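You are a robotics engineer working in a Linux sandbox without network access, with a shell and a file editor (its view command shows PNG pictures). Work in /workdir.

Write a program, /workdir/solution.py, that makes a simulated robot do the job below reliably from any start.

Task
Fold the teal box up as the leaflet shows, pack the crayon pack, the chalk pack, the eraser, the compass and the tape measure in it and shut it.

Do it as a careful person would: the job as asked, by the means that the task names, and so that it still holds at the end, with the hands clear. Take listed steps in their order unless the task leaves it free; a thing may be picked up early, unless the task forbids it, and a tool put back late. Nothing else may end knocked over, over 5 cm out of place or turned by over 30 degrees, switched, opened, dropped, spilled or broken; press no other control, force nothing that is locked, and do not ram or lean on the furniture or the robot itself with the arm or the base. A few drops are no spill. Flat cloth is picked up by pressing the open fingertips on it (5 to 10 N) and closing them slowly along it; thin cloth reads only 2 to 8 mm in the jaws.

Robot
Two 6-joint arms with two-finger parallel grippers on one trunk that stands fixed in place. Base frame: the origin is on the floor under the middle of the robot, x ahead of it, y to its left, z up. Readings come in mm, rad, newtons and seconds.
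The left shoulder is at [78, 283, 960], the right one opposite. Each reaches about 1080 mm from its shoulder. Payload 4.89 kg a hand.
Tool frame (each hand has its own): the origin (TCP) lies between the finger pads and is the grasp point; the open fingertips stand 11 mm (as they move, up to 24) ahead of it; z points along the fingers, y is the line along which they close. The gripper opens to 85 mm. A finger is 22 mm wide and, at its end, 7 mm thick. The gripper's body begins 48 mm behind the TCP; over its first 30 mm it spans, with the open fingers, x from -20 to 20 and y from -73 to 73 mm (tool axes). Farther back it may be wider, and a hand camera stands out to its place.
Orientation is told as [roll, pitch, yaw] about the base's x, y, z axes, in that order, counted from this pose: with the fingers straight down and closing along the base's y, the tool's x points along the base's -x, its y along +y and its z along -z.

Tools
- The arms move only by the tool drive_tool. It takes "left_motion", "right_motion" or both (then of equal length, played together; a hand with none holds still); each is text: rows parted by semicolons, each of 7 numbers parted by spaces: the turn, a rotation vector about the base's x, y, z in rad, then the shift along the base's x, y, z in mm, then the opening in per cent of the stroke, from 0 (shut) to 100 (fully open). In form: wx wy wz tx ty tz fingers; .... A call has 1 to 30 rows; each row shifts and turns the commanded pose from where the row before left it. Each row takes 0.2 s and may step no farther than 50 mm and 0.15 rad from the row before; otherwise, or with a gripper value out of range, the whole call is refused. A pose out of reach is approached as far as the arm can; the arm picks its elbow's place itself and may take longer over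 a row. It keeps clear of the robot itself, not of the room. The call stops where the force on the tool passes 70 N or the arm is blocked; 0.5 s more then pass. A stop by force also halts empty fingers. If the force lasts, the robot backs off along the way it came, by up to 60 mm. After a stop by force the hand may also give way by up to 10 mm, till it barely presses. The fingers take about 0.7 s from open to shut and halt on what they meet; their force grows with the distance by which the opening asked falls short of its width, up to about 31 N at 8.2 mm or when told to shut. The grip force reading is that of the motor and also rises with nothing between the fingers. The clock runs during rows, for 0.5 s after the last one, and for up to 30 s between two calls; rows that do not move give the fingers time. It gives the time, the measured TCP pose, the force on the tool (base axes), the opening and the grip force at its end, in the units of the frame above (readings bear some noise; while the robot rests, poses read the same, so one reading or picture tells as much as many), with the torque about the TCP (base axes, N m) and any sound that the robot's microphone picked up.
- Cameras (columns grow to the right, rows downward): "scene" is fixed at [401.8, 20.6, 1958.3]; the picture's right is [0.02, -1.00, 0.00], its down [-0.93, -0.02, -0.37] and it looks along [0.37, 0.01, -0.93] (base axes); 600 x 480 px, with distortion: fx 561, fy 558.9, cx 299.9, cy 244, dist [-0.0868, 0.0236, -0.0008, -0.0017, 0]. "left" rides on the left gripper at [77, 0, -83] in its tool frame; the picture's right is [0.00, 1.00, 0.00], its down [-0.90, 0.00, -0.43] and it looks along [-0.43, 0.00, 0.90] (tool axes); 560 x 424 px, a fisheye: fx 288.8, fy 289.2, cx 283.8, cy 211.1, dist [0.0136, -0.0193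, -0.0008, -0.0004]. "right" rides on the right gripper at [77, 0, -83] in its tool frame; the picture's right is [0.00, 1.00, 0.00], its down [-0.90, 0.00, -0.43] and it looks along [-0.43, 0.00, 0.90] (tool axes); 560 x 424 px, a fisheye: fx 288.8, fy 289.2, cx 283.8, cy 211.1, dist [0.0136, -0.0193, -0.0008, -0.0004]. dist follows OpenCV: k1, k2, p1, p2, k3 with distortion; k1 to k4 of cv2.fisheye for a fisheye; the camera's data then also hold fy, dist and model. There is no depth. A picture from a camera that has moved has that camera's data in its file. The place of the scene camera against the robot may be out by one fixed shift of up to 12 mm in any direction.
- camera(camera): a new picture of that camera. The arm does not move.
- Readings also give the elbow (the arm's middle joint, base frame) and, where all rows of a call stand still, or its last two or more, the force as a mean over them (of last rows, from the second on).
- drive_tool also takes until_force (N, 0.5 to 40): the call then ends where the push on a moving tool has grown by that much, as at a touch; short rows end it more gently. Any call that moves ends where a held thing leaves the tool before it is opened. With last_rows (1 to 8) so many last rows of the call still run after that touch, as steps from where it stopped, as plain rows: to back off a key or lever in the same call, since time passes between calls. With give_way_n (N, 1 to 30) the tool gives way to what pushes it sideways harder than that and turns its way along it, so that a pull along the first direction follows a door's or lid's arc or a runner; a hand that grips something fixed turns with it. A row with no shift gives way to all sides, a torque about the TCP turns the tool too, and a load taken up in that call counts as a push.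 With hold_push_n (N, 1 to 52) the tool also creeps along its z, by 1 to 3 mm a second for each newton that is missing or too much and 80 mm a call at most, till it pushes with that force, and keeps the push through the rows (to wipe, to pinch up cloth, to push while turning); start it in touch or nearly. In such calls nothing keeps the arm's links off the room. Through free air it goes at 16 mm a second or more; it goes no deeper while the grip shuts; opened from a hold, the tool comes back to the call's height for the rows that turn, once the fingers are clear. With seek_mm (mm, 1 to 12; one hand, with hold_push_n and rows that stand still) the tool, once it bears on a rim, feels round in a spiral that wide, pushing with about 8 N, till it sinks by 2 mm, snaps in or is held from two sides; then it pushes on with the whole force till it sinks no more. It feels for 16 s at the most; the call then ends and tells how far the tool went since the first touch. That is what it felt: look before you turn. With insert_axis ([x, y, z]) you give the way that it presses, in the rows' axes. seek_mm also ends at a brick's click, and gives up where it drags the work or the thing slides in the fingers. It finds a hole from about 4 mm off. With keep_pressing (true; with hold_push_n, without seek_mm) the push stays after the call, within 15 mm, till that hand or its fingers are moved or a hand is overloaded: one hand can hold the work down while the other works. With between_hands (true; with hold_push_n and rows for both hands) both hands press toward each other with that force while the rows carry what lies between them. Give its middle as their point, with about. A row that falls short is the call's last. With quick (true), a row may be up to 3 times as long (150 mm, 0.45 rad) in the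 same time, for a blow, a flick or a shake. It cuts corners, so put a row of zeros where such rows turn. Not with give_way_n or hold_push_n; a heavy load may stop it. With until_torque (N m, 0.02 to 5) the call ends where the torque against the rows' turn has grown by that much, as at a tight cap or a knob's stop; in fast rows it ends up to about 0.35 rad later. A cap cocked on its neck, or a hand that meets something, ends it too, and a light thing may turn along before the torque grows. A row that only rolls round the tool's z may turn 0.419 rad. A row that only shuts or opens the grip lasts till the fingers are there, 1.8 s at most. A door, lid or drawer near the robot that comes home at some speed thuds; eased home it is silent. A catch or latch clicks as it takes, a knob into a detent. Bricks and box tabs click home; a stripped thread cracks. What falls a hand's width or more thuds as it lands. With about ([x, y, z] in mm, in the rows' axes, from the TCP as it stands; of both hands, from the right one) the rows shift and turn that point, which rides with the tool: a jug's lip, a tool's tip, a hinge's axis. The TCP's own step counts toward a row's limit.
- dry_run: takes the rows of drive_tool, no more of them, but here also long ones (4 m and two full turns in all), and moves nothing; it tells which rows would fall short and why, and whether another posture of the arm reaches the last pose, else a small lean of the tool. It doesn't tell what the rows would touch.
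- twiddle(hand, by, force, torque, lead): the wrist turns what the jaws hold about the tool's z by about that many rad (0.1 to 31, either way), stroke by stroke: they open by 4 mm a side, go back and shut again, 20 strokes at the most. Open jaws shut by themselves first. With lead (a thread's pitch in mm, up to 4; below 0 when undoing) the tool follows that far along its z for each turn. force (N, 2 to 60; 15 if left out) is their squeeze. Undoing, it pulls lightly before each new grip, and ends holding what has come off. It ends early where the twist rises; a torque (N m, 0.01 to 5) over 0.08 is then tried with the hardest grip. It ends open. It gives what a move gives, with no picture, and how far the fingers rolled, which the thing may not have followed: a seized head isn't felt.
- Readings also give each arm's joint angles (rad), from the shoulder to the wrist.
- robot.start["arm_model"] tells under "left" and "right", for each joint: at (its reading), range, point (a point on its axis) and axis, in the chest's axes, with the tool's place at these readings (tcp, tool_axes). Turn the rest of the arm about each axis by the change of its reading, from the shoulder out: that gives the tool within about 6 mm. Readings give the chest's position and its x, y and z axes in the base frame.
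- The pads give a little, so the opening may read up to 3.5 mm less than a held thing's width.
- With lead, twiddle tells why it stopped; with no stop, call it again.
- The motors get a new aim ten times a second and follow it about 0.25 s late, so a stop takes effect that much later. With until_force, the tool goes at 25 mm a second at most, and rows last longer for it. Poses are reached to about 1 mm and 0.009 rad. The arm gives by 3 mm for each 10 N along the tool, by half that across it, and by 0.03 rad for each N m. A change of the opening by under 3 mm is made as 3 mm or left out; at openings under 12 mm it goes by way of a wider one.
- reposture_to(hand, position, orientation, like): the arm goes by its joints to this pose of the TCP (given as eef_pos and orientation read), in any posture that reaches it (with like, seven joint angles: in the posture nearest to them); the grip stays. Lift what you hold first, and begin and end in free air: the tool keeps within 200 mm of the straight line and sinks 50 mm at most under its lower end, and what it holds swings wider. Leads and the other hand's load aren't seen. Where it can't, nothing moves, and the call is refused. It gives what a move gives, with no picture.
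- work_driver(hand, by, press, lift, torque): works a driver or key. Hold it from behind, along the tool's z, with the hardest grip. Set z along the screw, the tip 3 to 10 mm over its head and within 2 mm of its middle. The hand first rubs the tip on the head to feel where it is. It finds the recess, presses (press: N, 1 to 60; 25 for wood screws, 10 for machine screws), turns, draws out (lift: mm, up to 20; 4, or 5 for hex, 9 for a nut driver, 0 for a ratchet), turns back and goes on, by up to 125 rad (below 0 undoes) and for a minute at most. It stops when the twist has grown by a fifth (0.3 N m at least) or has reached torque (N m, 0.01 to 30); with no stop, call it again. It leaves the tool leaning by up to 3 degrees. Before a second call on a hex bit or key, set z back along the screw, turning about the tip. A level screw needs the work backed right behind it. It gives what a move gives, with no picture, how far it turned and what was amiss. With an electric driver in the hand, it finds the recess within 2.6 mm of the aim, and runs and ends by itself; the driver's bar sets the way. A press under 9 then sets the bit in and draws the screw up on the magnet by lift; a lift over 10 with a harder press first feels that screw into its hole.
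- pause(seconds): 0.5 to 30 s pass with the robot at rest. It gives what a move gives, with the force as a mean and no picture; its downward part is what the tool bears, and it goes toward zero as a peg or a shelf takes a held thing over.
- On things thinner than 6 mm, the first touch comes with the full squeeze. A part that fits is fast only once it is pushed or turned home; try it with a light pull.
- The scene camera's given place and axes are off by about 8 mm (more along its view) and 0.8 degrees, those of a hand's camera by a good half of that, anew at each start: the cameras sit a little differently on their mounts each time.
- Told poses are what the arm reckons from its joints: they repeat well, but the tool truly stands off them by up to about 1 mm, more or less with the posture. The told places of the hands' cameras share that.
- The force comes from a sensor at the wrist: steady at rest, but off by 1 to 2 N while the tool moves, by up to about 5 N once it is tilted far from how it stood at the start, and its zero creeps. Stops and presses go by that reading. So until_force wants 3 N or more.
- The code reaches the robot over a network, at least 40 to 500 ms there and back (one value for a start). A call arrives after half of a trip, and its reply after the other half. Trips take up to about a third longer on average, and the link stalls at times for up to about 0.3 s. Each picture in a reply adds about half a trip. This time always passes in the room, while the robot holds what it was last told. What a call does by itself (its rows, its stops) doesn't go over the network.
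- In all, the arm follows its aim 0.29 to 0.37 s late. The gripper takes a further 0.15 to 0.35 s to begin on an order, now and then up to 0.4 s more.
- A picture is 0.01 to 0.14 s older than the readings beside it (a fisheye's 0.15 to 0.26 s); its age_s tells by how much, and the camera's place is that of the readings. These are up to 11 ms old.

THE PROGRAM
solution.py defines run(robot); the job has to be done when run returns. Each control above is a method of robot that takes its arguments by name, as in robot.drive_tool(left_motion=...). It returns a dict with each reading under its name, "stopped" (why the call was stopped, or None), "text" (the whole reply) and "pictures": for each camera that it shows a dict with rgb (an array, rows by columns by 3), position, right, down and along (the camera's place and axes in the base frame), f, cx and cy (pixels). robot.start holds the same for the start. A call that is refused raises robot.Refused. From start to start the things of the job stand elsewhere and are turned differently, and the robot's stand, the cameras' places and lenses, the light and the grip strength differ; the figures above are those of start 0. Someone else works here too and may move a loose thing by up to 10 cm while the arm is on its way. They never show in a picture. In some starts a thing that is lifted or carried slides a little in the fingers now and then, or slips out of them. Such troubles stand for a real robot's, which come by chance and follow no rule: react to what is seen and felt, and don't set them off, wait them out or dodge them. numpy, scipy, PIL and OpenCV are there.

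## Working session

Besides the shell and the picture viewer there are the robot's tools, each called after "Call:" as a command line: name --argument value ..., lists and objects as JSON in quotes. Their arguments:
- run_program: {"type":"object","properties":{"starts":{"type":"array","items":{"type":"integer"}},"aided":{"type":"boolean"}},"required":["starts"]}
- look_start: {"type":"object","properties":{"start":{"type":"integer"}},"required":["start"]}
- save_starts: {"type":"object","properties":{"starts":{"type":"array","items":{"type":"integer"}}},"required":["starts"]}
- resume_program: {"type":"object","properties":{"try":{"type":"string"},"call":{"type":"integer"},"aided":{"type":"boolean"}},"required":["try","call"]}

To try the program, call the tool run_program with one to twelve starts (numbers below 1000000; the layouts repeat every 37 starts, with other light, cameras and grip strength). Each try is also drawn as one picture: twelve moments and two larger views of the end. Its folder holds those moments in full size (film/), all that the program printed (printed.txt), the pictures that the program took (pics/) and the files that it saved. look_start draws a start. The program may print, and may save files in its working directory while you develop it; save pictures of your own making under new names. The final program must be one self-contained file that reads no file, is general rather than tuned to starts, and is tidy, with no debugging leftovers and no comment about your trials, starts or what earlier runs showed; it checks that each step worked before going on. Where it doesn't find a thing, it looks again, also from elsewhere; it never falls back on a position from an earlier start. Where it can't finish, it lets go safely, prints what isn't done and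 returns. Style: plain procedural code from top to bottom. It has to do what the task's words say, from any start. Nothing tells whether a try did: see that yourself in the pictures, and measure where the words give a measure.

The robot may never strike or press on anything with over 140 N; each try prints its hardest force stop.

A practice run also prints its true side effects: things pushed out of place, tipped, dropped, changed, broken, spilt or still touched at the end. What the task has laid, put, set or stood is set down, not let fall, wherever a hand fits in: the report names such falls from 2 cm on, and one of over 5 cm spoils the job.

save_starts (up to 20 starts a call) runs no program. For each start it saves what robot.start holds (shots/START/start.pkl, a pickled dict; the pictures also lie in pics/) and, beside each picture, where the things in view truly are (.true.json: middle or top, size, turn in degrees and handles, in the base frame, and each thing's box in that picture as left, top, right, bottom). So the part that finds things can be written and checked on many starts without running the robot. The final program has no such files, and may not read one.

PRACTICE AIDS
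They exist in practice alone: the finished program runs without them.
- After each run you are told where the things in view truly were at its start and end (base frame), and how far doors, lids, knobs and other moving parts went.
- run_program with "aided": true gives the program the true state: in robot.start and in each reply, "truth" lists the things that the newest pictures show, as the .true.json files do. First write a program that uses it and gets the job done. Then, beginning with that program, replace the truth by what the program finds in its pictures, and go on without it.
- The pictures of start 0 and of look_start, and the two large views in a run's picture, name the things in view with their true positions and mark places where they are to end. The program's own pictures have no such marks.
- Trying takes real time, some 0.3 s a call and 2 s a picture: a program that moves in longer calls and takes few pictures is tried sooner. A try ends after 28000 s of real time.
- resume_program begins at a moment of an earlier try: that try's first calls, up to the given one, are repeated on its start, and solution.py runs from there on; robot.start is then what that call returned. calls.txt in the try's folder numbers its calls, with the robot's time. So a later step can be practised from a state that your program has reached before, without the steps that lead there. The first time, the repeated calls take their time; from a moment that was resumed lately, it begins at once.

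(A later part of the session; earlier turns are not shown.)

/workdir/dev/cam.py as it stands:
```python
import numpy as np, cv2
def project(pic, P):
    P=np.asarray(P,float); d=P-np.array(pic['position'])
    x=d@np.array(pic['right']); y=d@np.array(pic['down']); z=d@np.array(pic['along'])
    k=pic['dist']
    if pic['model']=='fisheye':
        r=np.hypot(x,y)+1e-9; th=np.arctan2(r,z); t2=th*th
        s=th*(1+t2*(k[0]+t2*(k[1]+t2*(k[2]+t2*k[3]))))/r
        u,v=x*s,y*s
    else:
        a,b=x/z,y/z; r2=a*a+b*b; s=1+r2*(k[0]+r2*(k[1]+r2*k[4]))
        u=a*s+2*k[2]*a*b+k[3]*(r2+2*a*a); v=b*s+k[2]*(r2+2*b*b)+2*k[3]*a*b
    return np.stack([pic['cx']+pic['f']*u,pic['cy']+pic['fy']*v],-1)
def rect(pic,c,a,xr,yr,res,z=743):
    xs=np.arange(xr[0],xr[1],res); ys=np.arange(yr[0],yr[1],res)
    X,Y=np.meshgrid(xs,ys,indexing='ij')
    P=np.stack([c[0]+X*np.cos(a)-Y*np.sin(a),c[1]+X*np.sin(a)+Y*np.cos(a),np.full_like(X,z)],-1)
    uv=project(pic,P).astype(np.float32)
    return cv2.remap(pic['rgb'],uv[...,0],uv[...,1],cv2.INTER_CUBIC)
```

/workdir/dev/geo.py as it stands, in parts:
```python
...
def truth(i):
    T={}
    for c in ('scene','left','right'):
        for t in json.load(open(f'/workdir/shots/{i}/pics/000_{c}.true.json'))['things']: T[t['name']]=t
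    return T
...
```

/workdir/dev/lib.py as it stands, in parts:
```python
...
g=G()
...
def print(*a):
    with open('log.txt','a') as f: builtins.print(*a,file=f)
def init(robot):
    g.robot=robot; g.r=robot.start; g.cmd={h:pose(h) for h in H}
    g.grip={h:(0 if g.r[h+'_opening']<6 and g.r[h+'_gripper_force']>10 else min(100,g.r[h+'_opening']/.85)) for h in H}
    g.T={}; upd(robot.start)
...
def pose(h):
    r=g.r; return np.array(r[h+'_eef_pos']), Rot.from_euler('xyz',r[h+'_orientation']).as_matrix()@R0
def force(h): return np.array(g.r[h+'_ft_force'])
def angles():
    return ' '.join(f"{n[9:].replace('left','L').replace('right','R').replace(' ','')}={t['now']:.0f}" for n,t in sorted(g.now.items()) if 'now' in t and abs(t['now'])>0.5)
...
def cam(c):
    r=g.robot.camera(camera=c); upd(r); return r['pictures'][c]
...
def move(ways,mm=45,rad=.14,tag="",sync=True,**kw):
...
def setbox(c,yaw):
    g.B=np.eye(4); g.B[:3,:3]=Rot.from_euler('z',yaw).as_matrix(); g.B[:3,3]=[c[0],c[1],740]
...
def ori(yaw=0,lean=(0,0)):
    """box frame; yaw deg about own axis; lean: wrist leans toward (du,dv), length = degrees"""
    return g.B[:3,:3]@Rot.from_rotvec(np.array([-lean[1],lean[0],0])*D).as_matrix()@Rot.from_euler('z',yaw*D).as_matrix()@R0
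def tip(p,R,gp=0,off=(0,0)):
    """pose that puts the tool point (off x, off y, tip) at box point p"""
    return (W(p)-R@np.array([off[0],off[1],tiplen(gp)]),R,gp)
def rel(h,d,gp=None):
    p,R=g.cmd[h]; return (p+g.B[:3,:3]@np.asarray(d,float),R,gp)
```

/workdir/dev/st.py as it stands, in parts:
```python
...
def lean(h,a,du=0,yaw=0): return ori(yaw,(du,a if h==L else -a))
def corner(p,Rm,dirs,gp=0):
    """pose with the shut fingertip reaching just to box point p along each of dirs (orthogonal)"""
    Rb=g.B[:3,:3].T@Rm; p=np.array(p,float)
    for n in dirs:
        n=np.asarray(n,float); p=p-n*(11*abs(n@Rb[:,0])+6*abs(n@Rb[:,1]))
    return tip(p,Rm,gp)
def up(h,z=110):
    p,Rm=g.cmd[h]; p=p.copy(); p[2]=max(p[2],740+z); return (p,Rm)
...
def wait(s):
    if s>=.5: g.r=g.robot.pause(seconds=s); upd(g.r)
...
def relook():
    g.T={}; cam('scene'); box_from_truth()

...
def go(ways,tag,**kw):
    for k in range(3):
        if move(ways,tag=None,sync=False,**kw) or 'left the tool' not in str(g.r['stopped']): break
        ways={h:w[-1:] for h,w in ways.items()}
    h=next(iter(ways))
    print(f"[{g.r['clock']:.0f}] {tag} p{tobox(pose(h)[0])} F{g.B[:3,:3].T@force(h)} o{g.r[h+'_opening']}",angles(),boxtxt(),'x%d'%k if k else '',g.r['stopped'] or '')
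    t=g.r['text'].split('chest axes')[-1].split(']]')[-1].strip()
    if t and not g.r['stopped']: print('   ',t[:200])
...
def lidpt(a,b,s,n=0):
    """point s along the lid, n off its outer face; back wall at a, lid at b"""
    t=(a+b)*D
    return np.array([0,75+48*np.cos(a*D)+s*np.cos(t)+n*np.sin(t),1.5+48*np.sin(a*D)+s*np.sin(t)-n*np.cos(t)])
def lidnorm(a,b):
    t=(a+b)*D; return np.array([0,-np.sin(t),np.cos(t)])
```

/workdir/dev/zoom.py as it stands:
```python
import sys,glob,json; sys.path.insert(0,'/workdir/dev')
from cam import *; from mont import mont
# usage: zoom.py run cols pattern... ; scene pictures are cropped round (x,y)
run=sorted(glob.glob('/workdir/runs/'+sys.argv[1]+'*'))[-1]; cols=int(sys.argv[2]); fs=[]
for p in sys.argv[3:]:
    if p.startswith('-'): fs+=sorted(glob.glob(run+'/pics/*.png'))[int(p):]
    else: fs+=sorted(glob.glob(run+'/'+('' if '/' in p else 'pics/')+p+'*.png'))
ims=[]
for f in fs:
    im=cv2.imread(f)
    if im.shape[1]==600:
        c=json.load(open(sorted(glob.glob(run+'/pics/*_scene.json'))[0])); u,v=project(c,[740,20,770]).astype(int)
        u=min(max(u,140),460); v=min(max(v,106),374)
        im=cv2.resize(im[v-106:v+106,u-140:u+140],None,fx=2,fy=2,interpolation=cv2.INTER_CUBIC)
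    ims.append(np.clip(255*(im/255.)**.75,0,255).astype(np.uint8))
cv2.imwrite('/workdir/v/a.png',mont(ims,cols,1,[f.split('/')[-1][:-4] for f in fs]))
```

```bash
cd /workdir; dev/l '([LR](side|frontear)|frontwall|innerwall|walltop)=[0-9-]+ '; python3 dev/zoom.py 034 2 -2
```

```text
[316] bent l: p[-75.8 222.5 35.3] F[-0.7 -0.2 4. ] Lbe=84 Llidwing=164 lidflap=100 Rbe=82 Rlidwing=94 box [765.0, -65.0, 742.0] 2.0
[327] free l: p[-76.3 223. 99.9] F[-0.1 0.9 0.2] Lbe=84 Llidwing=98 lidflap=100 Rbe=82 Rlidwing=94 box [765.0, -65.0, 742.0] 2.0
[333] hold r: p[-3. 7. 26.1] F[-10.3 -3.9 35.8] Lbe=84 Llidwing=98 Rbe=82 @763,-66 2.0
[336] atflap l: p[ -0.2 260.5 38.2] F[-0.4 0.7 0.2] o34.1 Lbe=84 lidflap=100 Rbe=82 @763,-65 2.0
[338] pinch p[ 0.4 258.5 40.4] F[ 0.1 -2.1 0.2] o3.1 Lbe=84 lidflap=99 Rbe=82 @763,-65 2.0 
[339] lift10 p[ 0.1 254.1 72.9] F[ 3.9 -4.8 -2.2] o2.8 backwall=7 Lbe=84 lid=4 lidflap=91 Rbe=82 @763,-65 2.0 
[340] lift20 p[ -0.3 243.4 104.2] F[ 2.2 -3.6 -2.9] o2.8 backwall=14 Lbe=84 lid=8 lidflap=82 Rbe=82 @763,-65 2.0 
[341] lift35 p[ -0.1 218.4 147.1] F[ 1.3 -2.5 -4.8] o2.8 backwall=26 Lbe=84 lid=11 lidflap=71 Rbe=82 @763,-65 2.0 
[342] lift50 p[ -0.1 183.6 182.7] F[ 2.2 -1.8 -5.4] o2.8 backwall=43 Lbe=86 lid=9 lidflap=60 Rbe=86 @764,-65 2.0 
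[344] lift70 p[ -0.2 123.2 214.7] F[ 1.3 0.6 -5. ] o2.8 backwall=63 Lbe=88 lid=8 lidflap=46 Rbe=88 @764,-65 2.0 
[346] open p[ 0. 122.8 216. ] F[-0.3 0.7 -0.7] o51.5 backwall=16 Lbe=84 lid=-2 Rbe=82 @764,-65 2.0 
[348] clear p[ -0.5 123. 275.4] F[-0.8 0.5 -0.5] o51.5 backwall=16 Lbe=84 lid=-2 Rbe=82 @764,-65 2.0 
[351] behind l: p[ 0.6 284.2 89.7] F[0.8 0.7 2. ] backwall=16 Lbe=84 lidflap=77 Rbe=82 @764,-65 2.0
[352] push35,0 p[ 0.2 235.2 114.8] F[1.3 1.9 2. ] backwall=23 Lbe=84 lidflap=127 Rbe=82 @764,-65 2.0 
[353] push50,0 p[ -0.2 206.2 148.1] F[-0.2 0.5 1.2] backwall=22 Lbe=84 lidflap=97 Rbe=82 @764,-65 2.0 
[355] push70,0 p[ -0. 155.8 181.1] F[0.7 1.2 1.3] backwall=22 Lbe=84 lidflap=96 Rbe=82 @764,-65 2.0 
[356] push88,0 p[ -0.2 102.3 193.1] F[0.4 1.1 1. ] backwall=22 Lbe=84 Rbe=82 @764,-65 2.0 
[357] push90,15 p[ -0.2 62.7 191.2] F[0.7 0.9 1.2] backwall=22 Lbe=84 Rbe=82 @765,-65 2.0 
[358] push90,30 p[ 0.3 30.6 179.4] F[0.3 0.7 1.6] backwall=22 Lbe=84 Rbe=82 @765,-65 2.0 
[359] push90,45 p[ 1.6 8.3 168.8] F[-2.7 14.7 18.5] backwall=22 Lbe=84 Rbe=82 @765,-65 2.0 
```

```bash
cd /workdir; grep -n " 34[0-9]\.[0-9] s" runs/034_start3/calls.txt; python3 -c "
import sys; sys.path.insert(0,'dev')
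from geo import *
for t in truth(3):
    if 'inside' in t['name'] or 'pack' in t['name'] or t['name'] in ('eraser','compass','tape measure','teal box'): print(t)
" | cut -c1-330; cat > solution.py <<'E'
import sys; sys.path.insert(0,'/workdir/dev')
from st import *
def run(robot):
    init(robot); setbox((763.6,-63),2*D); g.grip[L]=0; g.grip[R]=0
    def fl(a,ln,gp):
        f=(a+100)*D if a==0 else (90+ln)*D
        return tip(lidpt(a,0,143)+np.array([0,np.cos(f),np.sin(f)])*15,ori(0,(0,-ln)),gp)
    wait(3)
    for a in (50,34):
        go({L:[fl(a,10+a*.4,0)]},f'lower{a}')
    go({L:[rel(L,(0,0,0),gp) for gp in (10,20,30,40,50,60,60)]},'open')
    go({L:[rel(L,(0,0,60),60)]},'clear')
    Rl=lean(L,35)
    move({L:[tip((0,290,220),Rl),tip((0,280,50),Rl),tip((0,235,50),Rl)]},tag='behind')
    def at(a,b,s=125): return corner(lidpt(a,b,s,1.5),Rl,[lidnorm(a,b)])
    for a,b in ((30,0),(50,0),(70,0),(90,3)):
        go({L:[at(a,b)]},f'push{a},{b}')
    wait(5)
    go({L:[at(a,0) for a in (80,70,60,50,40,35)]},'back')
    move({R:[rel(R,(0,0,15))]},tag=None); g.cmd[R]=(pose(R)[0],g.cmd[R][1])
    Rr=lean(R,20)
    move({R:[up(R,110),tip((0,-78.5,80),Rr),tip((0,-78.5,55),Rr)]},tag=None)
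    move({R:[g.cmd[R]]*6},hold_push_n=30,keep_pressing=True,insert_axis=[0,0,-1],tag='hold')
    go({L:[at(a,0) for a in (50,60,70,80,90)]},'up')
    for b in (15,30,45,58,68,74,80,85,90,93):
        go({L:[at(90,b)]},f'b{b}')
        if b in (68,): cam('right')
    cam('right');cam('left')
    go({L:[at(90,b) for b in (85,80,70)]},'off')
    cam('right'); cam('scene')
E
```

```text
149:149 341.1 s drive_tool
150:150 342.4 s drive_tool
151:151 343.8 s drive_tool
152:152 346.1 s drive_tool
153:153 347.5 s drive_toolTraceback (most recent call last):
  File "<string>", line 5, in <module>
    if 'inside' in t['name'] or 'pack' in t['name'] or t['name'] in ('eraser','compass','tape measure','teal box'): print(t)
                   ~^^^^^^^^
TypeError: string indices must be integers, not 'str'
```

Call:
resume_program --try "034_start3" --call 151 --aided true

```text
start 3: the program ran to its end; ended at 393 s after 32 calls; force stops 1, the hardest at 70 N; side effects: kit box roll is still touched; kit box lid is still touched; kit box flap is still touched; picture: runs/035_start3/film.png
truly, at the start (base frame, mm): teal box middle [812.0, -67.0, 741.0], turned 0.0 degrees; crayon pack middle [844.0, 332.0, 749.0], turned 158.0 degrees; teal box inside top [812.0, -66.0, 743.0], turned 0.0 degrees; chalk pack middle [738.0, 352.0, 750.0], turned -94.0 degrees; eraser middle [911.0, -321.0, 748.0], turned -29.0 degrees; compass middle [814.0, -328.0, 748.0], turned 69.0 degrees; tape measure middle [950.0, -482.0, 749.0], turned -7.0 degrees; teal box left lid wing middle [698.0, 132.0, 741.0], turned to 0.0 degrees (shut 90.0, open 0.0); teal box left back ear middle [687.0, 33.0, 741.0], turned to 0.0 degrees (shut 90.0, open 0.0); teal box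 left front ear middle [686.0, -169.0, 741.0], turned to -0.0 degrees (shut 90.0, open 0.0); teal box inner wall middle [811.0, -223.0, 741.0], turned to -0.0 degrees (shut 90.0, open 0.0); teal box wall top middle [811.0, -196.0, 741.0], turned to -0.0 degrees (shut 90.0, open 0.0); teal box left side middle [686.0, -67.0, 741.0], turned to 0.0 degrees (shut 90.0, open 0.0); teal box front wall middle [811.0, -168.0, 741.0], turned to -0.0 degrees (shut 90.0, open 0.0); teal box lid middle [813.0, 129.0, 741.0], turned to 0.0 degrees (shut 90.0, open 0.0); teal box lid flap middle [813.0, 220.0, 741.0], turned to 0.0 degrees (shut 90.0, open 0.0)
truly, at the end (base frame, mm): teal box middle [767.0, -66.0, 741.0], turned 1.0 degrees; crayon pack middle [844.0, 332.0, 749.0], turned 158.0 degrees; chalk pack middle [738.0, 352.0, 750.0], turned -94.0 degrees; eraser middle [911.0, -321.0, 748.0], turned -29.0 degrees; compass middle [814.0, -328.0, 748.0], turned 69.0 degrees; tape measure middle [950.0, -482.0, 749.0], turned -7.0 degrees; teal box lid flap middle [769.0, -128.0, 817.0], turned to 93.8 degrees (shut 90.0, open 0.0); teal box wall top middle [769.0, -139.0, 789.0], turned to 93.5 degrees (shut 90.0, open 0.0); teal box front wall middle [769.0, -143.0, 766.0], turned to 89.4 degrees (shut 90.0, open 0.0); teal box inner wall middle [769.0, -135.0, 766.0], turned to 85.6 degrees (shut 90.0, open 0.0); teal box lid middle [767.0, -56.0, 813.0], turned to 72.4 degrees (shut 90.0, open 0.0); teal box left front ear middle [697.0, -141.0, 766.0], turned to 89.6 degrees (shut 90.0, open 0.0); teal box left lid wing middle [673.0, -67.0, 797.0], turned to 98.0 degrees (shut 90.0, open 0.0); teal box left side middle [666.0, -68.0, 766.0], turned to 89.9 degrees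 (shut 90.0, open 0.0); teal box back wall middle [765.0, 11.0, 766.0], turned to 88.6 degrees (shut 90.0, open 0.0); teal box left back ear middle [691.0, 6.0, 766.0], turned to 89.5 degrees (shut 90.0, open 0.0)
truly, parts that move: teal box left lid wing turns from 90 (shut) to 0 (open) degrees: 0 at the start, 0 to 164.5 on the way, 98 at the end; teal box left back ear turns from 90 (shut) to 0 (open) degrees: 0 at the start, 0 to 90 on the way, 89.5 at the end; teal box left front ear turns from 90 (shut) to 0 (open) degrees: -0 at the start, -0 to 89.6 on the way, 89.6 at the end; teal box inner wall turns from 90 (shut) to 0 (open) degrees: -0 at the start, -0 to 87.9 on the way, 85.6 at the end; teal box wall top turns from 90 (shut) to 0 (open) degrees: -0 at the start, -0 to 95.2 on the way, 93.5 at the end; teal box left side turns from 90 (shut) to 0 (open) degrees: 0 at the start, 0 to 90.5 on the way, 89.9 at the end; teal box front wall turns from 90 (shut) to 0 (open) degrees: -0 at the start, -0 to 89.7 on the way, 89.4 at the end; teal box lid turns from 90 (shut) to 0 (open) degrees: 0 at the start, -0.1 to 74.7 on the way, 72.4 at the end
```

```bash
cd /workdir; dev/l '([LR](side|frontear)|frontwall|innerwall|walltop)=[0-9-]+ '; python3 dev/zoom.py 035 2 -5; python3 -c "
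import sys; sys.path.insert(0,'dev')
from geo import *
for n,t in truth(3).items():
    if 'inside' in n or 'pack' in n or n in ('eraser','compass','tape measure','teal box'): print(t)
" | cut -c1-250
```

```text
[349] lower50 p[ -0. 177. 181.9] F[-0.1 -1.7 -3. ] o2.8 backwall=47 Lbe=87 Llidwing=98 lid=4 lidflap=68 Rbe=86 @764,-65 2.0 
[350] lower34 p[ 0.4 216.2 144.9] F[ 2.2 -3.6 -3.7] o2.8 backwall=33 Lbe=85 Llidwing=98 lid=1 lidflap=79 Rbe=84 @764,-65 2.0 
[353] open p[ 0.1 216.3 144.8] F[-0.4 -0.2 -0.6] o50.8 backwall=28 Lbe=84 Llidwing=98 lidflap=79 Rbe=83 @764,-65 2.0 
[354] clear p[ 0.3 217.4 204.9] F[-0.1 0.9 -1. ] o50.8 backwall=28 Lbe=84 Llidwing=98 lidflap=79 Rbe=83 @764,-65 2.0 
[358] behind l: p[ -0.1 249. 70.8] F[1.1 2.8 1.9] backwall=28 Lbe=84 Llidwing=98 lidflap=89 Rbe=83 @765,-65 2.0
[359] push30,0 p[ -0.2 242.2 102.3] F[1. 1.2 0.1] backwall=34 Lbe=85 Llidwing=98 lid=2 lidflap=90 Rbe=84 @765,-65 2.0 
[360] push50,0 p[ -0.3 205.1 149.7] F[0.4 1.4 0.5] backwall=49 Lbe=87 Llidwing=98 lid=5 lidflap=90 Rbe=86 @765,-65 2.0 
[362] push70,0 p[ 0.1 154.3 182.1] F[0.1 1.6 0.1] backwall=65 Lbe=88 Llidwing=98 lid=8 lidflap=90 Rbe=88 @765,-65 2.0 
[363] push90,3 p[ -0.3 88.2 195.2] F[0.6 1.5 0.7] backwall=86 Lbe=89 Llidwing=98 lid=9 lidflap=90 Rbe=89 @765,-65 2.0 
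[371] back p[ 0.4 234.5 115.1] F[0.5 0.1 1.4] backwall=40 Lbe=86 Llidwing=98 lidflap=90 Rbe=85 @765,-65 2.0 
[376] hold r: p[ -1.1 -87. 72.8] F[-8.4 -1.7 30.2] backwall=40 Lbe=86 Llidwing=98 lidflap=90 Rlidwing=94 @764,-65 2.0
[378] up p[ -0.3 95.4 194.9] F[0.6 1.3 0.7] backwall=84 Lbe=89 Llidwing=98 lid=6 lidflap=90 Rlidwing=94 box [764.0, -65.0, 743.0] 2.0 t1 
[379] b15 p[ 0.3 61.8 192.2] F[1.1 1.9 1.8] backwall=90 Lbe=90 Llidwing=98 lid=12 lidflap=90 Rlidwing=94 box [764.0, -65.0, 743.0] 2.0 t1 
[381] b30 p[ -0.3 30. 180.2] F[0.5 2.4 1.2] backwall=90 Lbe=90 Llidwing=98 lid=27 lidflap=90 Rlidwing=94 box [765.0, -65.0, 744.0] 2.0 t2 
[382] b45 p[ -0. 2.2 160.4] F[1.7 1.6 1.7] backwall=90 Lbe=90 Llidwing=98 lid=43 lidflap=90 Rlidwing=94 box [765.0, -65.0, 743.0] 2.0 t1 
[383] b58 p[ 0.4 -15.6 137.4] F[1.1 2.1 2.5] backwall=90 Lbe=90 Llidwing=98 lid=57 lidflap=91 Rlidwing=94 box [765.0, -65.0, 743.0] 2.0 t1 
[384] b68 p[ -0.1 -25.5 119.5] F[0.4 2.4 3.7] backwall=90 Lbe=90 Llidwing=98 lid=66 lidflap=94 Rlidwing=94 box [765.0, -65.0, 742.0] 2.0 t1 
[386] b74 p[ -0.4 -30.8 107.8] F[-0. 1.7 2.7] backwall=90 Llidwing=98 lid=73 lidflap=95 Rlidwing=94 box [765.0, -65.0, 742.0] 2.0 
[387] b80 p[ 0.1 -31.1 106. ] F[-5.7 8.9 20.9] backwall=90 Llidwing=98 lid=73 lidflap=95 Rlidwing=94 box [765.0, -65.0, 742.0] 2.0 
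[388] b85 p[ 0.1 -31.2 105.2] F[-10.9 14.9 38.7] backwall=91 Llidwing=98 lid=73 lidflap=95 Rlidwing=94 box [765.0, -65.0, 742.0] 2.0 
[389] b90 p[ 0.2 -31. 104.7] F[-14.5 18.1 56.6] backwall=91 Llidwing=98 lid=73 lidflap=95 Rlidwing=94 @765,-65 2.0 
[390] b93 p[ 2.2 -29.9 105.5] F[0.2 3.2 8. ] backwall=89 Llidwing=98 lid=75 lidflap=93 Rlidwing=94 @767,-66 1.0 stopped in row 1 (left hand): the force on the tool passed its limit at 70 N (the readings are from after the stop); t
[392] off p[ -0.2 -28.6 112. ] F[0.4 1. 0.9] backwall=89 Llidwing=98 lid=72 lidflap=94 Rlidwing=94 @767,-66 1.0 
 stops so far: 1, the hardest at 70 N
{'name': 'teal box', 'centre': [812.0, -67.0, 741.0], 'size': [203.0, 153.0, 3.0], 'yaw': 0.0, 'tilt': 0, 'foot_top_z': [740.0, 743.0], 'box': [369, 195, 468, 295]}
{'name': 'crayon pack', 'centre': [844.0, 332.0, 749.0], 'size': [90.0, 46.0, 18.0], 'yaw': 158.0, 'tilt': 0, 'foot_top_z': [740.0, 758.0], 'box': [533, 231, 564, 273]}
{'name': 'teal box inside', 'top': [812.0, -66.0, 743.0], 'size': [176.0, 116.0], 'yaw': 0.0}
{'name': 'chalk pack', 'centre': [738.0, 352.0, 750.0], 'size': [84.0, 36.0, 20.0], 'yaw': -94.0, 'tilt': 0, 'foot_top_z': [740.0, 760.0], 'box': [555, 202, 579, 223]}
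{'name': 'eraser', 'centre': [911.0, -321.0, 748.0], 'size': [56.0, 26.0, 17.0], 'yaw': -29.0, 'tilt': 0, 'foot_top_z': [740.0, 757.0], 'box': [262, 284, 289, 314]}
{'name': 'compass', 'centre': [814.0, -328.0, 748.0], 'size': [48.0, 48.0, 17.0], 'yaw': 69.0, 'tilt': 0, 'foot_top_z': [740.0, 757.0], 'box': [255, 241, 285, 271]}
{'name': 'tape measure', 'centre': [950.0, -482.0, 749.0], 'size': [54.0, 50.0, 19.0], 'yaw': -7.0, 'tilt': 0, 'foot_top_z': [740.0, 759.0], 'box': [181, 299, 207, 323]}
```

```bash
cd /workdir; grep -E " 37[0-6]\.[0-9] s" runs/035_start3/calls.txt; cat > solution.py <<'E'
import sys; sys.path.insert(0,'/workdir/dev')
from st import *
def run(robot):
    init(robot); setbox((764.6,-63),2*D); g.grip[L]=0; g.grip[R]=0
    Rl=lean(L,35)
    def at(a,b,s=125): return corner(lidpt(a,b,s,1.5),Rl,[lidnorm(a,b)])
    move({R:[rel(R,(0,0,15))]},tag=None); g.cmd[R]=(pose(R)[0],g.cmd[R][1])
    Rr=lean(R,30)
    move({R:[up(R,110),tip((0,-70,80),Rr),tip((0,-70,58),Rr)]},tag=None)
    move({R:[g.cmd[R]]*6},hold_push_n=20,keep_pressing=True,insert_axis=[0,0,-1],tag='hold')
    go({L:[at(a,0) for a in (50,60,70,80,90)]+[at(90,b) for b in (15,30,45,58)]},'up')
    for b in (68,74,79):
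        go({L:[at(90,b)]},f'b{b}',until_force=8)
    move({R:[rel(R,(0,-10,15)),rel(R,(0,-60,50))]},tag='Roff')
    for b in (85,90,93):
        go({L:[at(90,b)]},f'b{b}',until_force=10)
    cam('right');cam('left')
    for b in (85,80,70,60): go({L:[at(90,b)]},'off')
    cam('right'); cam('scene')
E
```

```text
163 371.0 s drive_tool
164 372.1 s drive_tool
165 374.2 s drive_tool
166 376.4 s drive_tool
```

Call:
resume_program --try "035_start3" --call 163 --aided true

```text
start 3: the program ran to its end; ended at 397 s after 19 calls; force stops 0; side effects: kit box lid is still touched; picture: runs/036_start3/film.png
truly, at the start (base frame, mm): teal box middle [812.0, -67.0, 741.0], turned 0.0 degrees; crayon pack middle [844.0, 332.0, 749.0], turned 158.0 degrees; teal box inside top [812.0, -66.0, 743.0], turned 0.0 degrees; chalk pack middle [738.0, 352.0, 750.0], turned -94.0 degrees; eraser middle [911.0, -321.0, 748.0], turned -29.0 degrees; compass middle [814.0, -328.0, 748.0], turned 69.0 degrees; tape measure middle [950.0, -482.0, 749.0], turned -7.0 degrees; teal box left lid wing middle [698.0, 132.0, 741.0], turned to 0.0 degrees (shut 90.0, open 0.0); teal box left back ear middle [687.0, 33.0, 741.0], turned to 0.0 degrees (shut 90.0, open 0.0); teal box left front ear middle [686.0, -169.0, 741.0], turned to -0.0 degrees (shut 90.0, open 0.0); teal box inner wall middle [811.0, -223.0, 741.0], turned to -0.0 degrees (shut 90.0, open 0.0); teal box wall top middle [811.0, -196.0, 741.0], turned to -0.0 degrees (shut 90.0, open 0.0); teal box left side middle [686.0, -67.0, 741.0], turned to 0.0 degrees (shut 90.0, open 0.0); teal box front wall middle [811.0, -168.0, 741.0], turned to -0.0 degrees (shut 90.0, open 0.0); teal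 box lid middle [813.0, 129.0, 741.0], turned to 0.0 degrees (shut 90.0, open 0.0); teal box lid flap middle [813.0, 220.0, 741.0], turned to 0.0 degrees (shut 90.0, open 0.0)
truly, at the end (base frame, mm): teal box middle [767.0, -83.0, 741.0], turned 1.0 degrees; crayon pack middle [844.0, 332.0, 749.0], turned 158.0 degrees; teal box inside top [767.0, -81.0, 743.0], turned 1.0 degrees; chalk pack middle [738.0, 352.0, 750.0], turned -94.0 degrees; eraser middle [911.0, -321.0, 748.0], turned -29.0 degrees; compass middle [814.0, -328.0, 748.0], turned 69.0 degrees; tape measure middle [950.0, -482.0, 749.0], turned -7.0 degrees; teal box lid middle [766.0, -61.0, 829.0], turned to 62.4 degrees (shut 90.0, open 0.0); teal box lid flap middle [768.0, -133.0, 853.0], turned to 84.0 degrees (shut 90.0, open 0.0); teal box wall top middle [768.0, -156.0, 789.0], turned to 91.3 degrees (shut 90.0, open 0.0); teal box front wall middle [769.0, -160.0, 766.0], turned to 89.4 degrees (shut 90.0, open 0.0); teal box inner wall middle [768.0, -153.0, 766.0], turned to 87.9 degrees (shut 90.0, open 0.0); teal box left lid wing middle [672.0, -76.0, 816.0], turned to 98.0 degrees (shut 90.0, open 0.0); teal box back wall middle [765.0, -4.0, 766.0], turned to 83.9 degrees (shut 90.0, open 0.0); teal box left side middle [665.0, -85.0, 766.0], turned to 89.9 degrees (shut 90.0, open 0.0); teal box left back ear middle [691.0, -11.0, 766.0], turned to 89.2 degrees (shut 90.0, open 0.0)
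truly, parts that move: teal box left lid wing turns from 90 (shut) to 0 (open) degrees: 0 at the start, 0 to 98 on the way, 98 at the end; teal box left back ear turns from 90 (shut) to 0 (open) degrees: 0 at the start, 0 to 90 on the way, 89.2 at the end; teal box left front ear turns from 90 (shut) to 0 (open) degrees: -0 at the start, -0 to 89.6 on the way, 89.6 at the end; teal box inner wall turns from 90 (shut) to 0 (open) degrees: -0 at the start, -0 to 87.9 on the way, 87.9 at the end; teal box wall top turns from 90 (shut) to 0 (open) degrees: -0 at the start, -0 to 91.6 on the way, 91.3 at the end; teal box left side turns from 90 (shut) to 0 (open) degrees: 0 at the start, 0 to 90 on the way, 89.9 at the end; teal box front wall turns from 90 (shut) to 0 (open) degrees: -0 at the start, -0 to 89.5 on the way, 89.4 at the end; teal box lid turns from 90 (shut) to 0 (open) degrees: 0 at the start, 0 to 74.4 on the way, 62.4 at the end
```

```bash
cd /workdir; dev/l '([LR](side|frontear|backear)|frontwall|innerwall|walltop)=[0-9-]+ '; python3 dev/zoom.py 036 2 -4
```

```text
[376] hold r: p[ -1.5 -82.2 72.7] F[-4.6 1.2 19.9] Llidwing=98 lidflap=90 Rlidwing=94 @764,-65 2.0
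[379] up p[ 0.1 -15.4 137.2] F[0.8 1.7 2.3] Llidwing=98 lid=57 lidflap=90 Rlidwing=94 box [764.0, -65.0, 742.0] 2.0 t1 
[381] b68 p[ 0.4 -20.8 127.9] F[1.4 1.1 2.6] Llidwing=98 lid=62 lidflap=90 Rlidwing=94 box [764.0, -65.0, 742.0] 2.0 UF
[382] b74 p[ -0. -21.1 127.8] F[1.4 1.8 2.3] Llidwing=98 lid=62 lidflap=90 Rlidwing=94 box [764.0, -65.0, 742.0] 2.0 UF
[383] b79 p[ -0. -21.1 127.5] F[-0.7 1.9 3.1] Llidwing=98 lid=62 lidflap=90 Rlidwing=94 box [764.0, -65.0, 742.0] 2.0 UF
[385] Roff r: p[ -2. -141.8 111.7] F[ 0.9 0.4 -0.9] backwall=90 Llidwing=98 lid=62 lidflap=90 Rlidwing=94 @766,-70 1.0
[387] b85 p[ 0.5 -29.7 103.6] F[0.4 0.4 3.4] backwall=90 Llidwing=98 lid=74 lidflap=87 Rlidwing=94 @766,-74 1.0 UF
[389] b90 p[ 0.4 -29.3 103.3] F[1.4 1.3 3.8] backwall=90 Llidwing=98 lid=74 lidflap=86 Rlidwing=94 @766,-74 1.0 UF
[390] b93 p[ 0.4 -29.4 103.1] F[0.7 1.6 4.4] backwall=90 Llidwing=98 lid=74 lidflap=86 Rlidwing=94 @767,-74 1.0 UF
[392] off p[ 1.1 -32.2 102. ] F[-4. 10.2 33.9] backwall=90 Llidwing=98 lid=74 lidflap=86 @767,-76 1.0 
[393] off p[ 1.2 -32. 102.2] F[ 0.3 3.8 17.1] backwall=90 Llidwing=98 lid=74 lidflap=85 @767,-76 1.0 
[394] off p[ -0.7 -27.5 114.4] F[-0.4 0.1 1.4] backwall=89 Llidwing=98 lid=68 lidflap=84 @767,-78 1.0 
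[396] off p[ 0.2 -18.3 133.4] F[0.1 0.7 1.5] backwall=84 Llidwing=98 lid=62 lidflap=84 @767,-83 1.0 
```

View /workdir/v/a.png

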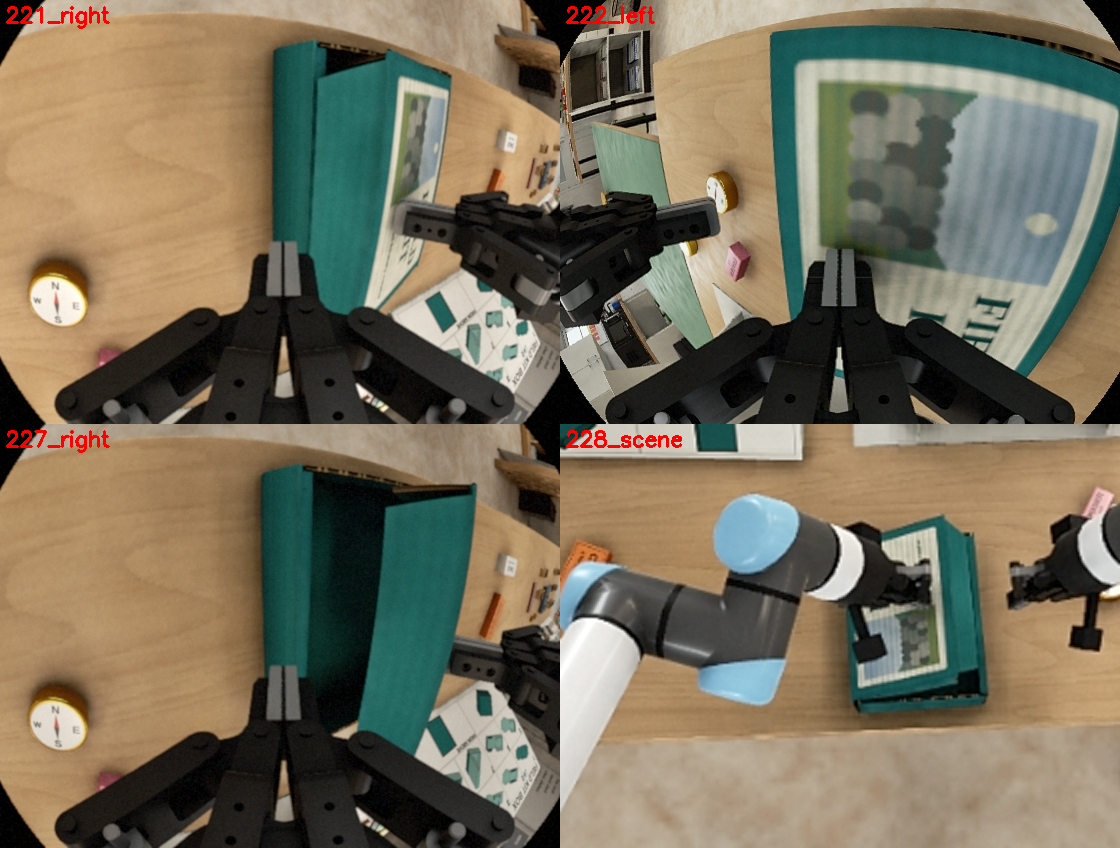

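```bash
cd /workdir; tail -1 runs/036_start3/calls.txt; cat > solution.py <<'E'
import sys; sys.path.insert(0,'/workdir/dev')
from st import *
def run(robot):
    init(robot); setbox((767,-81),1*D); g.grip[L]=0; g.grip[R]=0
    Rl=lean(L,35); Rr=lean(R,45)
    def at(a,b,s=125): return corner(lidpt(a,b,s,1.5),Rl,[lidnorm(a,b)])
    go({L:[at(90,b) for b in (65,71)]},'b71')
    relook()
    go({R:[tip((0,-110,62),Rr),tip((0,-95,59),Rr),tip((0,-69.5,59),Rr)]},'flap')
    cam('right')
    for b in (74,78):
        go({L:[at(90,b)]},f'b{b}',until_force=8)
    move({R:[rel(R,(0,-15,5)),rel(R,(0,-60,30))]},tag='Roff')
    for b in (85,90,93):
        go({L:[at(90,b)]},f'b{b}',until_force=10)
    cam('right');cam('left')
    for b in (88,80,70,60): go({L:[at(90,b)]},'off')
    go({L:[rel(L,(0,80,80))]},'away'); wait(10)
    cam('right'); cam('scene'); print(angles())
E
```

```text
182 396.4 s camera
```

Call:
resume_program --try "036_start3" --call 182 --aided true

```text
start 3: the program ran to its end; ended at 428 s after 20 calls; force stops 0; side effects: none; picture: runs/037_start3/film.png
truly, at the start (base frame, mm): teal box middle [812.0, -67.0, 741.0], turned 0.0 degrees; crayon pack middle [844.0, 332.0, 749.0], turned 158.0 degrees; teal box inside top [812.0, -66.0, 743.0], turned 0.0 degrees; chalk pack middle [738.0, 352.0, 750.0], turned -94.0 degrees; eraser middle [911.0, -321.0, 748.0], turned -29.0 degrees; compass middle [814.0, -328.0, 748.0], turned 69.0 degrees; tape measure middle [950.0, -482.0, 749.0], turned -7.0 degrees; teal box left lid wing middle [698.0, 132.0, 741.0], turned to 0.0 degrees (shut 90.0, open 0.0); teal box left back ear middle [687.0, 33.0, 741.0], turned to 0.0 degrees (shut 90.0, open 0.0); teal box left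 front ear middle [686.0, -169.0, 741.0], turned to -0.0 degrees (shut 90.0, open 0.0); teal box inner wall middle [811.0, -223.0, 741.0], turned to -0.0 degrees (shut 90.0, open 0.0); teal box wall top middle [811.0, -196.0, 741.0], turned to -0.0 degrees (shut 90.0, open 0.0); teal box left side middle [686.0, -67.0, 741.0], turned to 0.0 degrees (shut 90.0, open 0.0); teal box front wall middle [811.0, -168.0, 741.0], turned to -0.0 degrees (shut 90.0, open 0.0); teal box lid middle [813.0, 129.0, 741.0], turned to 0.0 degrees (shut 90.0, open 0.0); teal box lid flap middle [813.0, 220.0, 741.0], turned to 0.0 degrees (shut 90.0, open 0.0)
truly, at the end (base frame, mm): teal box middle [768.0, -97.0, 741.0], turned 1.0 degrees; crayon pack middle [844.0, 332.0, 749.0], turned 158.0 degrees; teal box inside top [768.0, -95.0, 743.0], turned 1.0 degrees; chalk pack middle [738.0, 352.0, 750.0], turned -94.0 degrees; eraser middle [911.0, -321.0, 748.0], turned -29.0 degrees; compass middle [814.0, -328.0, 748.0], turned 69.0 degrees; tape measure middle [950.0, -482.0, 749.0], turned -7.0 degrees; teal box lid flap middle [768.0, -46.0, 912.0], turned to 91.9 degrees (shut 90.0, open 0.0); teal box wall top middle [769.0, -170.0, 789.0], turned to 91.2 degrees (shut 90.0, open 0.0); teal box front wall middle [769.0, -174.0, 766.0], turned to 89.4 degrees (shut 90.0, open 0.0); teal box lid middle [767.0, -9.0, 848.0], turned to 53.3 degrees (shut 90.0, open 0.0); teal box inner wall middle [769.0, -167.0, 766.0], turned to 87.9 degrees (shut 90.0, open 0.0); teal box left front ear middle [697.0, -171.0, 766.0], turned to 89.6 degrees (shut 90.0, open 0.0); teal box left lid wing middle [673.0, -28.0, 847.0], turned to 97.9 degrees (shut 90.0, open 0.0); teal box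 right lid wing middle [863.0, -26.0, 847.0], turned to 94.1 degrees (shut 90.0, open 0.0); teal box left side middle [667.0, -98.0, 766.0], turned to 89.9 degrees (shut 90.0, open 0.0)
truly, parts that move: teal box left lid wing turns from 90 (shut) to 0 (open) degrees: 0 at the start, 0 to 98 on the way, 97.9 at the end; teal box left back ear turns from 90 (shut) to 0 (open) degrees: 0 at the start, 0 to 86 on the way, 85.9 at the end; teal box left front ear turns from 90 (shut) to 0 (open) degrees: -0 at the start, -0 to 89.6 on the way, 89.6 at the end; teal box inner wall turns from 90 (shut) to 0 (open) degrees: -0 at the start, -0 to 87.9 on the way, 87.9 at the end; teal box wall top turns from 90 (shut) to 0 (open) degrees: -0 at the start, -0 to 91.6 on the way, 91.2 at the end; teal box left side turns from 90 (shut) to 0 (open) degrees: 0 at the start, 0 to 89.9 on the way, 89.9 at the end; teal box front wall turns from 90 (shut) to 0 (open) degrees: -0 at the start, -0 to 89.5 on the way, 89.4 at the end; teal box lid turns from 90 (shut) to 0 (open) degrees: 0 at the start, 0 to 91.9 on the way, 53.3 at the end
```

```bash
cd /workdir; dev/l '([LR](side|frontear|backear)|frontwall|innerwall|walltop)=[0-9-]+ '; python3 dev/zoom.py 037 2 -4
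```

```text
[398] b71 p[ 0.2 -27. 113.6] F[1.4 1.2 2.6] backwall=89 Llidwing=98 lid=69 lidflap=84 Rlidwing=94 @768,-95 1.0 
[400] flap p[ 0.1 -87. 76.5] F[ 1.5 -0. -1.5] backwall=89 Llidwing=98 lid=70 lidflap=100 Rlidwing=94 @768,-95 1.0 
[402] b74 p[ -0. -29.9 107.5] F[0.8 1.9 2.3] backwall=90 Llidwing=98 lid=73 lidflap=104 @769,-96 1.0 
[403] b78 p[ -0.2 -31.6 100.3] F[0.4 3. 4.5] backwall=90 Llidwing=98 lid=76 lidflap=105 @769,-96 1.0 
[405] Roff r: p[ -0.1 -146.8 106.5] F[ 1.2 0.8 -1.4] backwall=90 Llidwing=98 lid=77 lidflap=97 @768,-97 1.0
[406] b85 p[ -0.1 -34.5 84.9] F[0.3 0.7 3. ] backwall=90 Llidwing=98 lid=84 lidflap=95 @768,-97 1.0 
[408] b90 p[ -0.4 -35.4 74.6] F[0.7 0.1 2.9] backwall=90 Llidwing=98 lid=89 lidflap=92 @768,-97 1.0 
[410] b93 p[ -0.2 -36.2 69.1] F[0.4 1.2 2.9] backwall=90 Llidwing=98 lid=92 lidflap=92 @768,-97 1.0 
[412] off p[ -0.5 -35.3 79.6] F[0.7 0.3 1.3] Llidwing=98 lid=88 lidflap=92 @768,-97 1.0 
[413] off p[ -0.3 -33.3 95.6] F[0.8 0.7 1. ] Llidwing=98 lid=83 lidflap=92 @768,-97 1.0 
[414] off p[ -0.3 -27.1 115.7] F[-0.1 0.4 1.4] backwall=85 Llidwing=98 lid=74 lidflap=92 @768,-97 1.0 
[415] off p[ -1.1 -18.4 134.2] F[1.3 0.3 0.6] backwall=84 Llidwing=98 lid=67 lidflap=92 @768,-97 1.0 
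[416] away p[ -0.7 62.4 213.7] F[0.1 0.5 1.5] Llidwing=98 lid=53 lidflap=92 @768,-97 1.0 
Llidwing=98 lid=53 lidflap=92 Rlidwing=94 walltop=91
```

```bash
cd /workdir; grep -E " 4(09|10)\.[0-9] s" runs/037_start3/calls.txt; cat > solution.py <<'E'
import sys; sys.path.insert(0,'/workdir/dev')
from st import *
def run(robot):
    init(robot); setbox((768.3,-95),1*D); g.grip[L]=0; g.grip[R]=0
    Rl=lean(L,35)
    def at(a,b,s=125): return corner(lidpt(a,b,s,1.5),Rl,[lidnorm(a,b)])
    for k in range(4):
        go({L:[rel(L,(0,0,-4))]},'press')
    wait(30); print(angles()); wait(30); print(angles(),force(L))
    cam('right')
    for b in (92,88,84,80,70,60): go({L:[at(90,b)]},'off')
    go({L:[rel(L,(0,80,80))]},'away'); wait(3)
    cam('right'); cam('scene'); print(angles())
E
```

```text
192 409.7 s drive_tool
193 409.9 s camera
194 410.4 s camera
```

Call:
resume_program --try "037_start3" --call 192 --aided true

```text
start 3: the program ran to its end; ended at 489 s after 17 calls; force stops 0; side effects: none; picture: runs/038_start3/film.png
truly, at the start (base frame, mm): teal box middle [812.0, -67.0, 741.0], turned 0.0 degrees; crayon pack middle [844.0, 332.0, 749.0], turned 158.0 degrees; teal box inside top [812.0, -66.0, 743.0], turned 0.0 degrees; chalk pack middle [738.0, 352.0, 750.0], turned -94.0 degrees; eraser middle [911.0, -321.0, 748.0], turned -29.0 degrees; compass middle [814.0, -328.0, 748.0], turned 69.0 degrees; tape measure middle [950.0, -482.0, 749.0], turned -7.0 degrees; teal box left lid wing middle [698.0, 132.0, 741.0], turned to 0.0 degrees (shut 90.0, open 0.0); teal box left back ear middle [687.0, 33.0, 741.0], turned to 0.0 degrees (shut 90.0, open 0.0); teal box left front ear middle [686.0, -169.0, 741.0],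 turned to -0.0 degrees (shut 90.0, open 0.0); teal box inner wall middle [811.0, -223.0, 741.0], turned to -0.0 degrees (shut 90.0, open 0.0); teal box wall top middle [811.0, -196.0, 741.0], turned to -0.0 degrees (shut 90.0, open 0.0); teal box left side middle [686.0, -67.0, 741.0], turned to 0.0 degrees (shut 90.0, open 0.0); teal box front wall middle [811.0, -168.0, 741.0], turned to -0.0 degrees (shut 90.0, open 0.0); teal box lid middle [813.0, 129.0, 741.0], turned to 0.0 degrees (shut 90.0, open 0.0); teal box lid flap middle [813.0, 220.0, 741.0], turned to 0.0 degrees (shut 90.0, open 0.0)
truly, at the end (base frame, mm): teal box middle [769.0, -97.0, 741.0], turned 1.0 degrees; crayon pack middle [844.0, 332.0, 749.0], turned 158.0 degrees; teal box inside top [769.0, -96.0, 743.0], turned 1.0 degrees; chalk pack middle [738.0, 352.0, 750.0], turned -94.0 degrees; eraser middle [911.0, -321.0, 748.0], turned -29.0 degrees; compass middle [814.0, -328.0, 748.0], turned 69.0 degrees; tape measure middle [950.0, -482.0, 749.0], turned -7.0 degrees; teal box lid flap middle [769.0, -54.0, 908.0], turned to 91.9 degrees (shut 90.0, open 0.0); teal box wall top middle [770.0, -171.0, 789.0], turned to 91.0 degrees (shut 90.0, open 0.0); teal box front wall middle [770.0, -174.0, 766.0], turned to 89.4 degrees (shut 90.0, open 0.0); teal box lid middle [768.0, -14.0, 847.0], turned to 56.3 degrees (shut 90.0, open 0.0); teal box inner wall middle [770.0, -167.0, 766.0], turned to 88.1 degrees (shut 90.0, open 0.0); teal box left lid wing middle [674.0, -33.0, 845.0], turned to 97.9 degrees (shut 90.0, open 0.0); teal box right lid wing middle [864.0, -31.0, 845.0], turned to 94.1 degrees (shut 90.0, open 0.0); teal box left side middle [668.0, -99.0, 766.0], turned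 to 89.8 degrees (shut 90.0, open 0.0); teal box right side middle [871.0, -96.0, 766.0], turned to 89.5 degrees (shut 90.0, open 0.0)
truly, parts that move: teal box left lid wing turns from 90 (shut) to 0 (open) degrees: 0 at the start, 0 to 98 on the way, 97.9 at the end; teal box left back ear turns from 90 (shut) to 0 (open) degrees: 0 at the start, 0 to 90 on the way, 87 at the end; teal box left front ear turns from 90 (shut) to 0 (open) degrees: -0 at the start, -0 to -0 on the way, -0 at the end; teal box inner wall turns from 90 (shut) to 0 (open) degrees: -0 at the start, -0 to 88.1 on the way, 88.1 at the end; teal box wall top turns from 90 (shut) to 0 (open) degrees: -0 at the start, -0 to 91.3 on the way, 91 at the end; teal box left side turns from 90 (shut) to 0 (open) degrees: 0 at the start, 0 to 89.9 on the way, 89.8 at the end; teal box front wall turns from 90 (shut) to 0 (open) degrees: -0 at the start, -0 to 89.4 on the way, 89.4 at the end; teal box lid turns from 90 (shut) to 0 (open) degrees: 0 at the start, 0 to 92.2 on the way, 56.3 at the end
```

```bash
cd /workdir; dev/l '([LR](side|frontear|backear)|frontwall|innerwall|walltop)=[0-9-]+ '; ls start0 start0/pics
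```

```text
[411] press p[ -0.7 -34.3 67.8] F[-0.7 1.8 7. ] backwall=90 Llidwing=98 lid=92 lidflap=92 @768,-97 1.0 
[412] press p[ -0.7 -34.2 67.3] F[-2. 2.5 13.5] backwall=90 Llidwing=98 lid=92 lidflap=92 @768,-97 1.0 
[413] press p[ -0.7 -34.3 67.1] F[-3.7 3.4 21. ] backwall=90 Llidwing=98 lid=92 lidflap=92 @769,-97 1.0 
[414] press p[ -0.7 -34.2 67. ] F[-1.7 2.6 26. ] backwall=90 Llidwing=98 lid=92 lidflap=92 @769,-97 1.0 
backwall=90 Llidwing=98 lid=92 lidflap=90 walltop=91
backwall=90 Llidwing=98 lid=92 lidflap=89 [ 0.6 1. 27.5]
[477] off p[ -0.2 -35.8 70.1] F[1.2 0.7 1.7] backwall=90 Llidwing=98 lid=92 lidflap=88 @769,-97 1.0 
[478] off p[ -0.3 -35.6 78.6] F[0.2 0.7 1. ] backwall=87 Llidwing=98 lid=90 lidflap=89 @769,-97 1.0 
[480] off p[ -0. -34.8 87.1] F[1.1 0.3 1. ] backwall=87 Llidwing=98 lid=87 lidflap=91 @769,-97 1.0 
[481] off p[ -0.4 -32.8 94.6] F[ 0.6 -0.1 1.6] backwall=86 Llidwing=98 lid=83 lidflap=92 @769,-97 1.0 
[482] off p[ 0. -26.7 114.8] F[ 1.1 -0.3 1.3] backwall=85 Llidwing=98 lid=75 lidflap=92 @769,-97 1.0 
[483] off p[ -0.7 -17.1 133. ] F[1. 1.2 1.1] backwall=84 Llidwing=98 lid=67 lidflap=92 @769,-97 1.0 
[484] away p[ -0.9 62.4 213.5] F[0.9 0.6 1.4] backwall=52 Llidwing=98 lid=56 lidflap=92 @769,-97 1.0 
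Llidwing=98 lid=56 lidflap=92 Rlidwing=94 walltop=91
start0:
pics

start0/pics:
000_left.json
000_left.png
000_right.json
000_right.png
000_scene.json
000_scene.png
```

```bash
cd /workdir; ls v | head -40; ls runs/003_start3/pics runs/004_start3/pics | head -30
```

```text
a.png
b.png
blank_raw.png
c.png
runs/003_start3/pics:
000_left.json
000_left.png
000_right.json
000_right.png
000_scene.json
000_scene.png
002_left.json
002_left.png
004_left.json
004_left.png
010_right.json
010_right.png
011_scene.json
011_scene.png

runs/004_start3/pics:
000_left.json
000_left.png
000_right.json
000_right.png
000_scene.json
000_scene.png
010_scene.json
010_scene.png
011_right.json
011_right.png
```

```bash
cd /workdir; python3 -c "
import cv2,numpy as np
a=cv2.imread('runs/003_start3/pics/004_left.png'); b=cv2.imread('runs/003_start3/pics/002_left.png')
print(a.shape)
cv2.imwrite('v/a.png',np.hstack([a,b]))
"
```

```text
(424, 560, 3)
```

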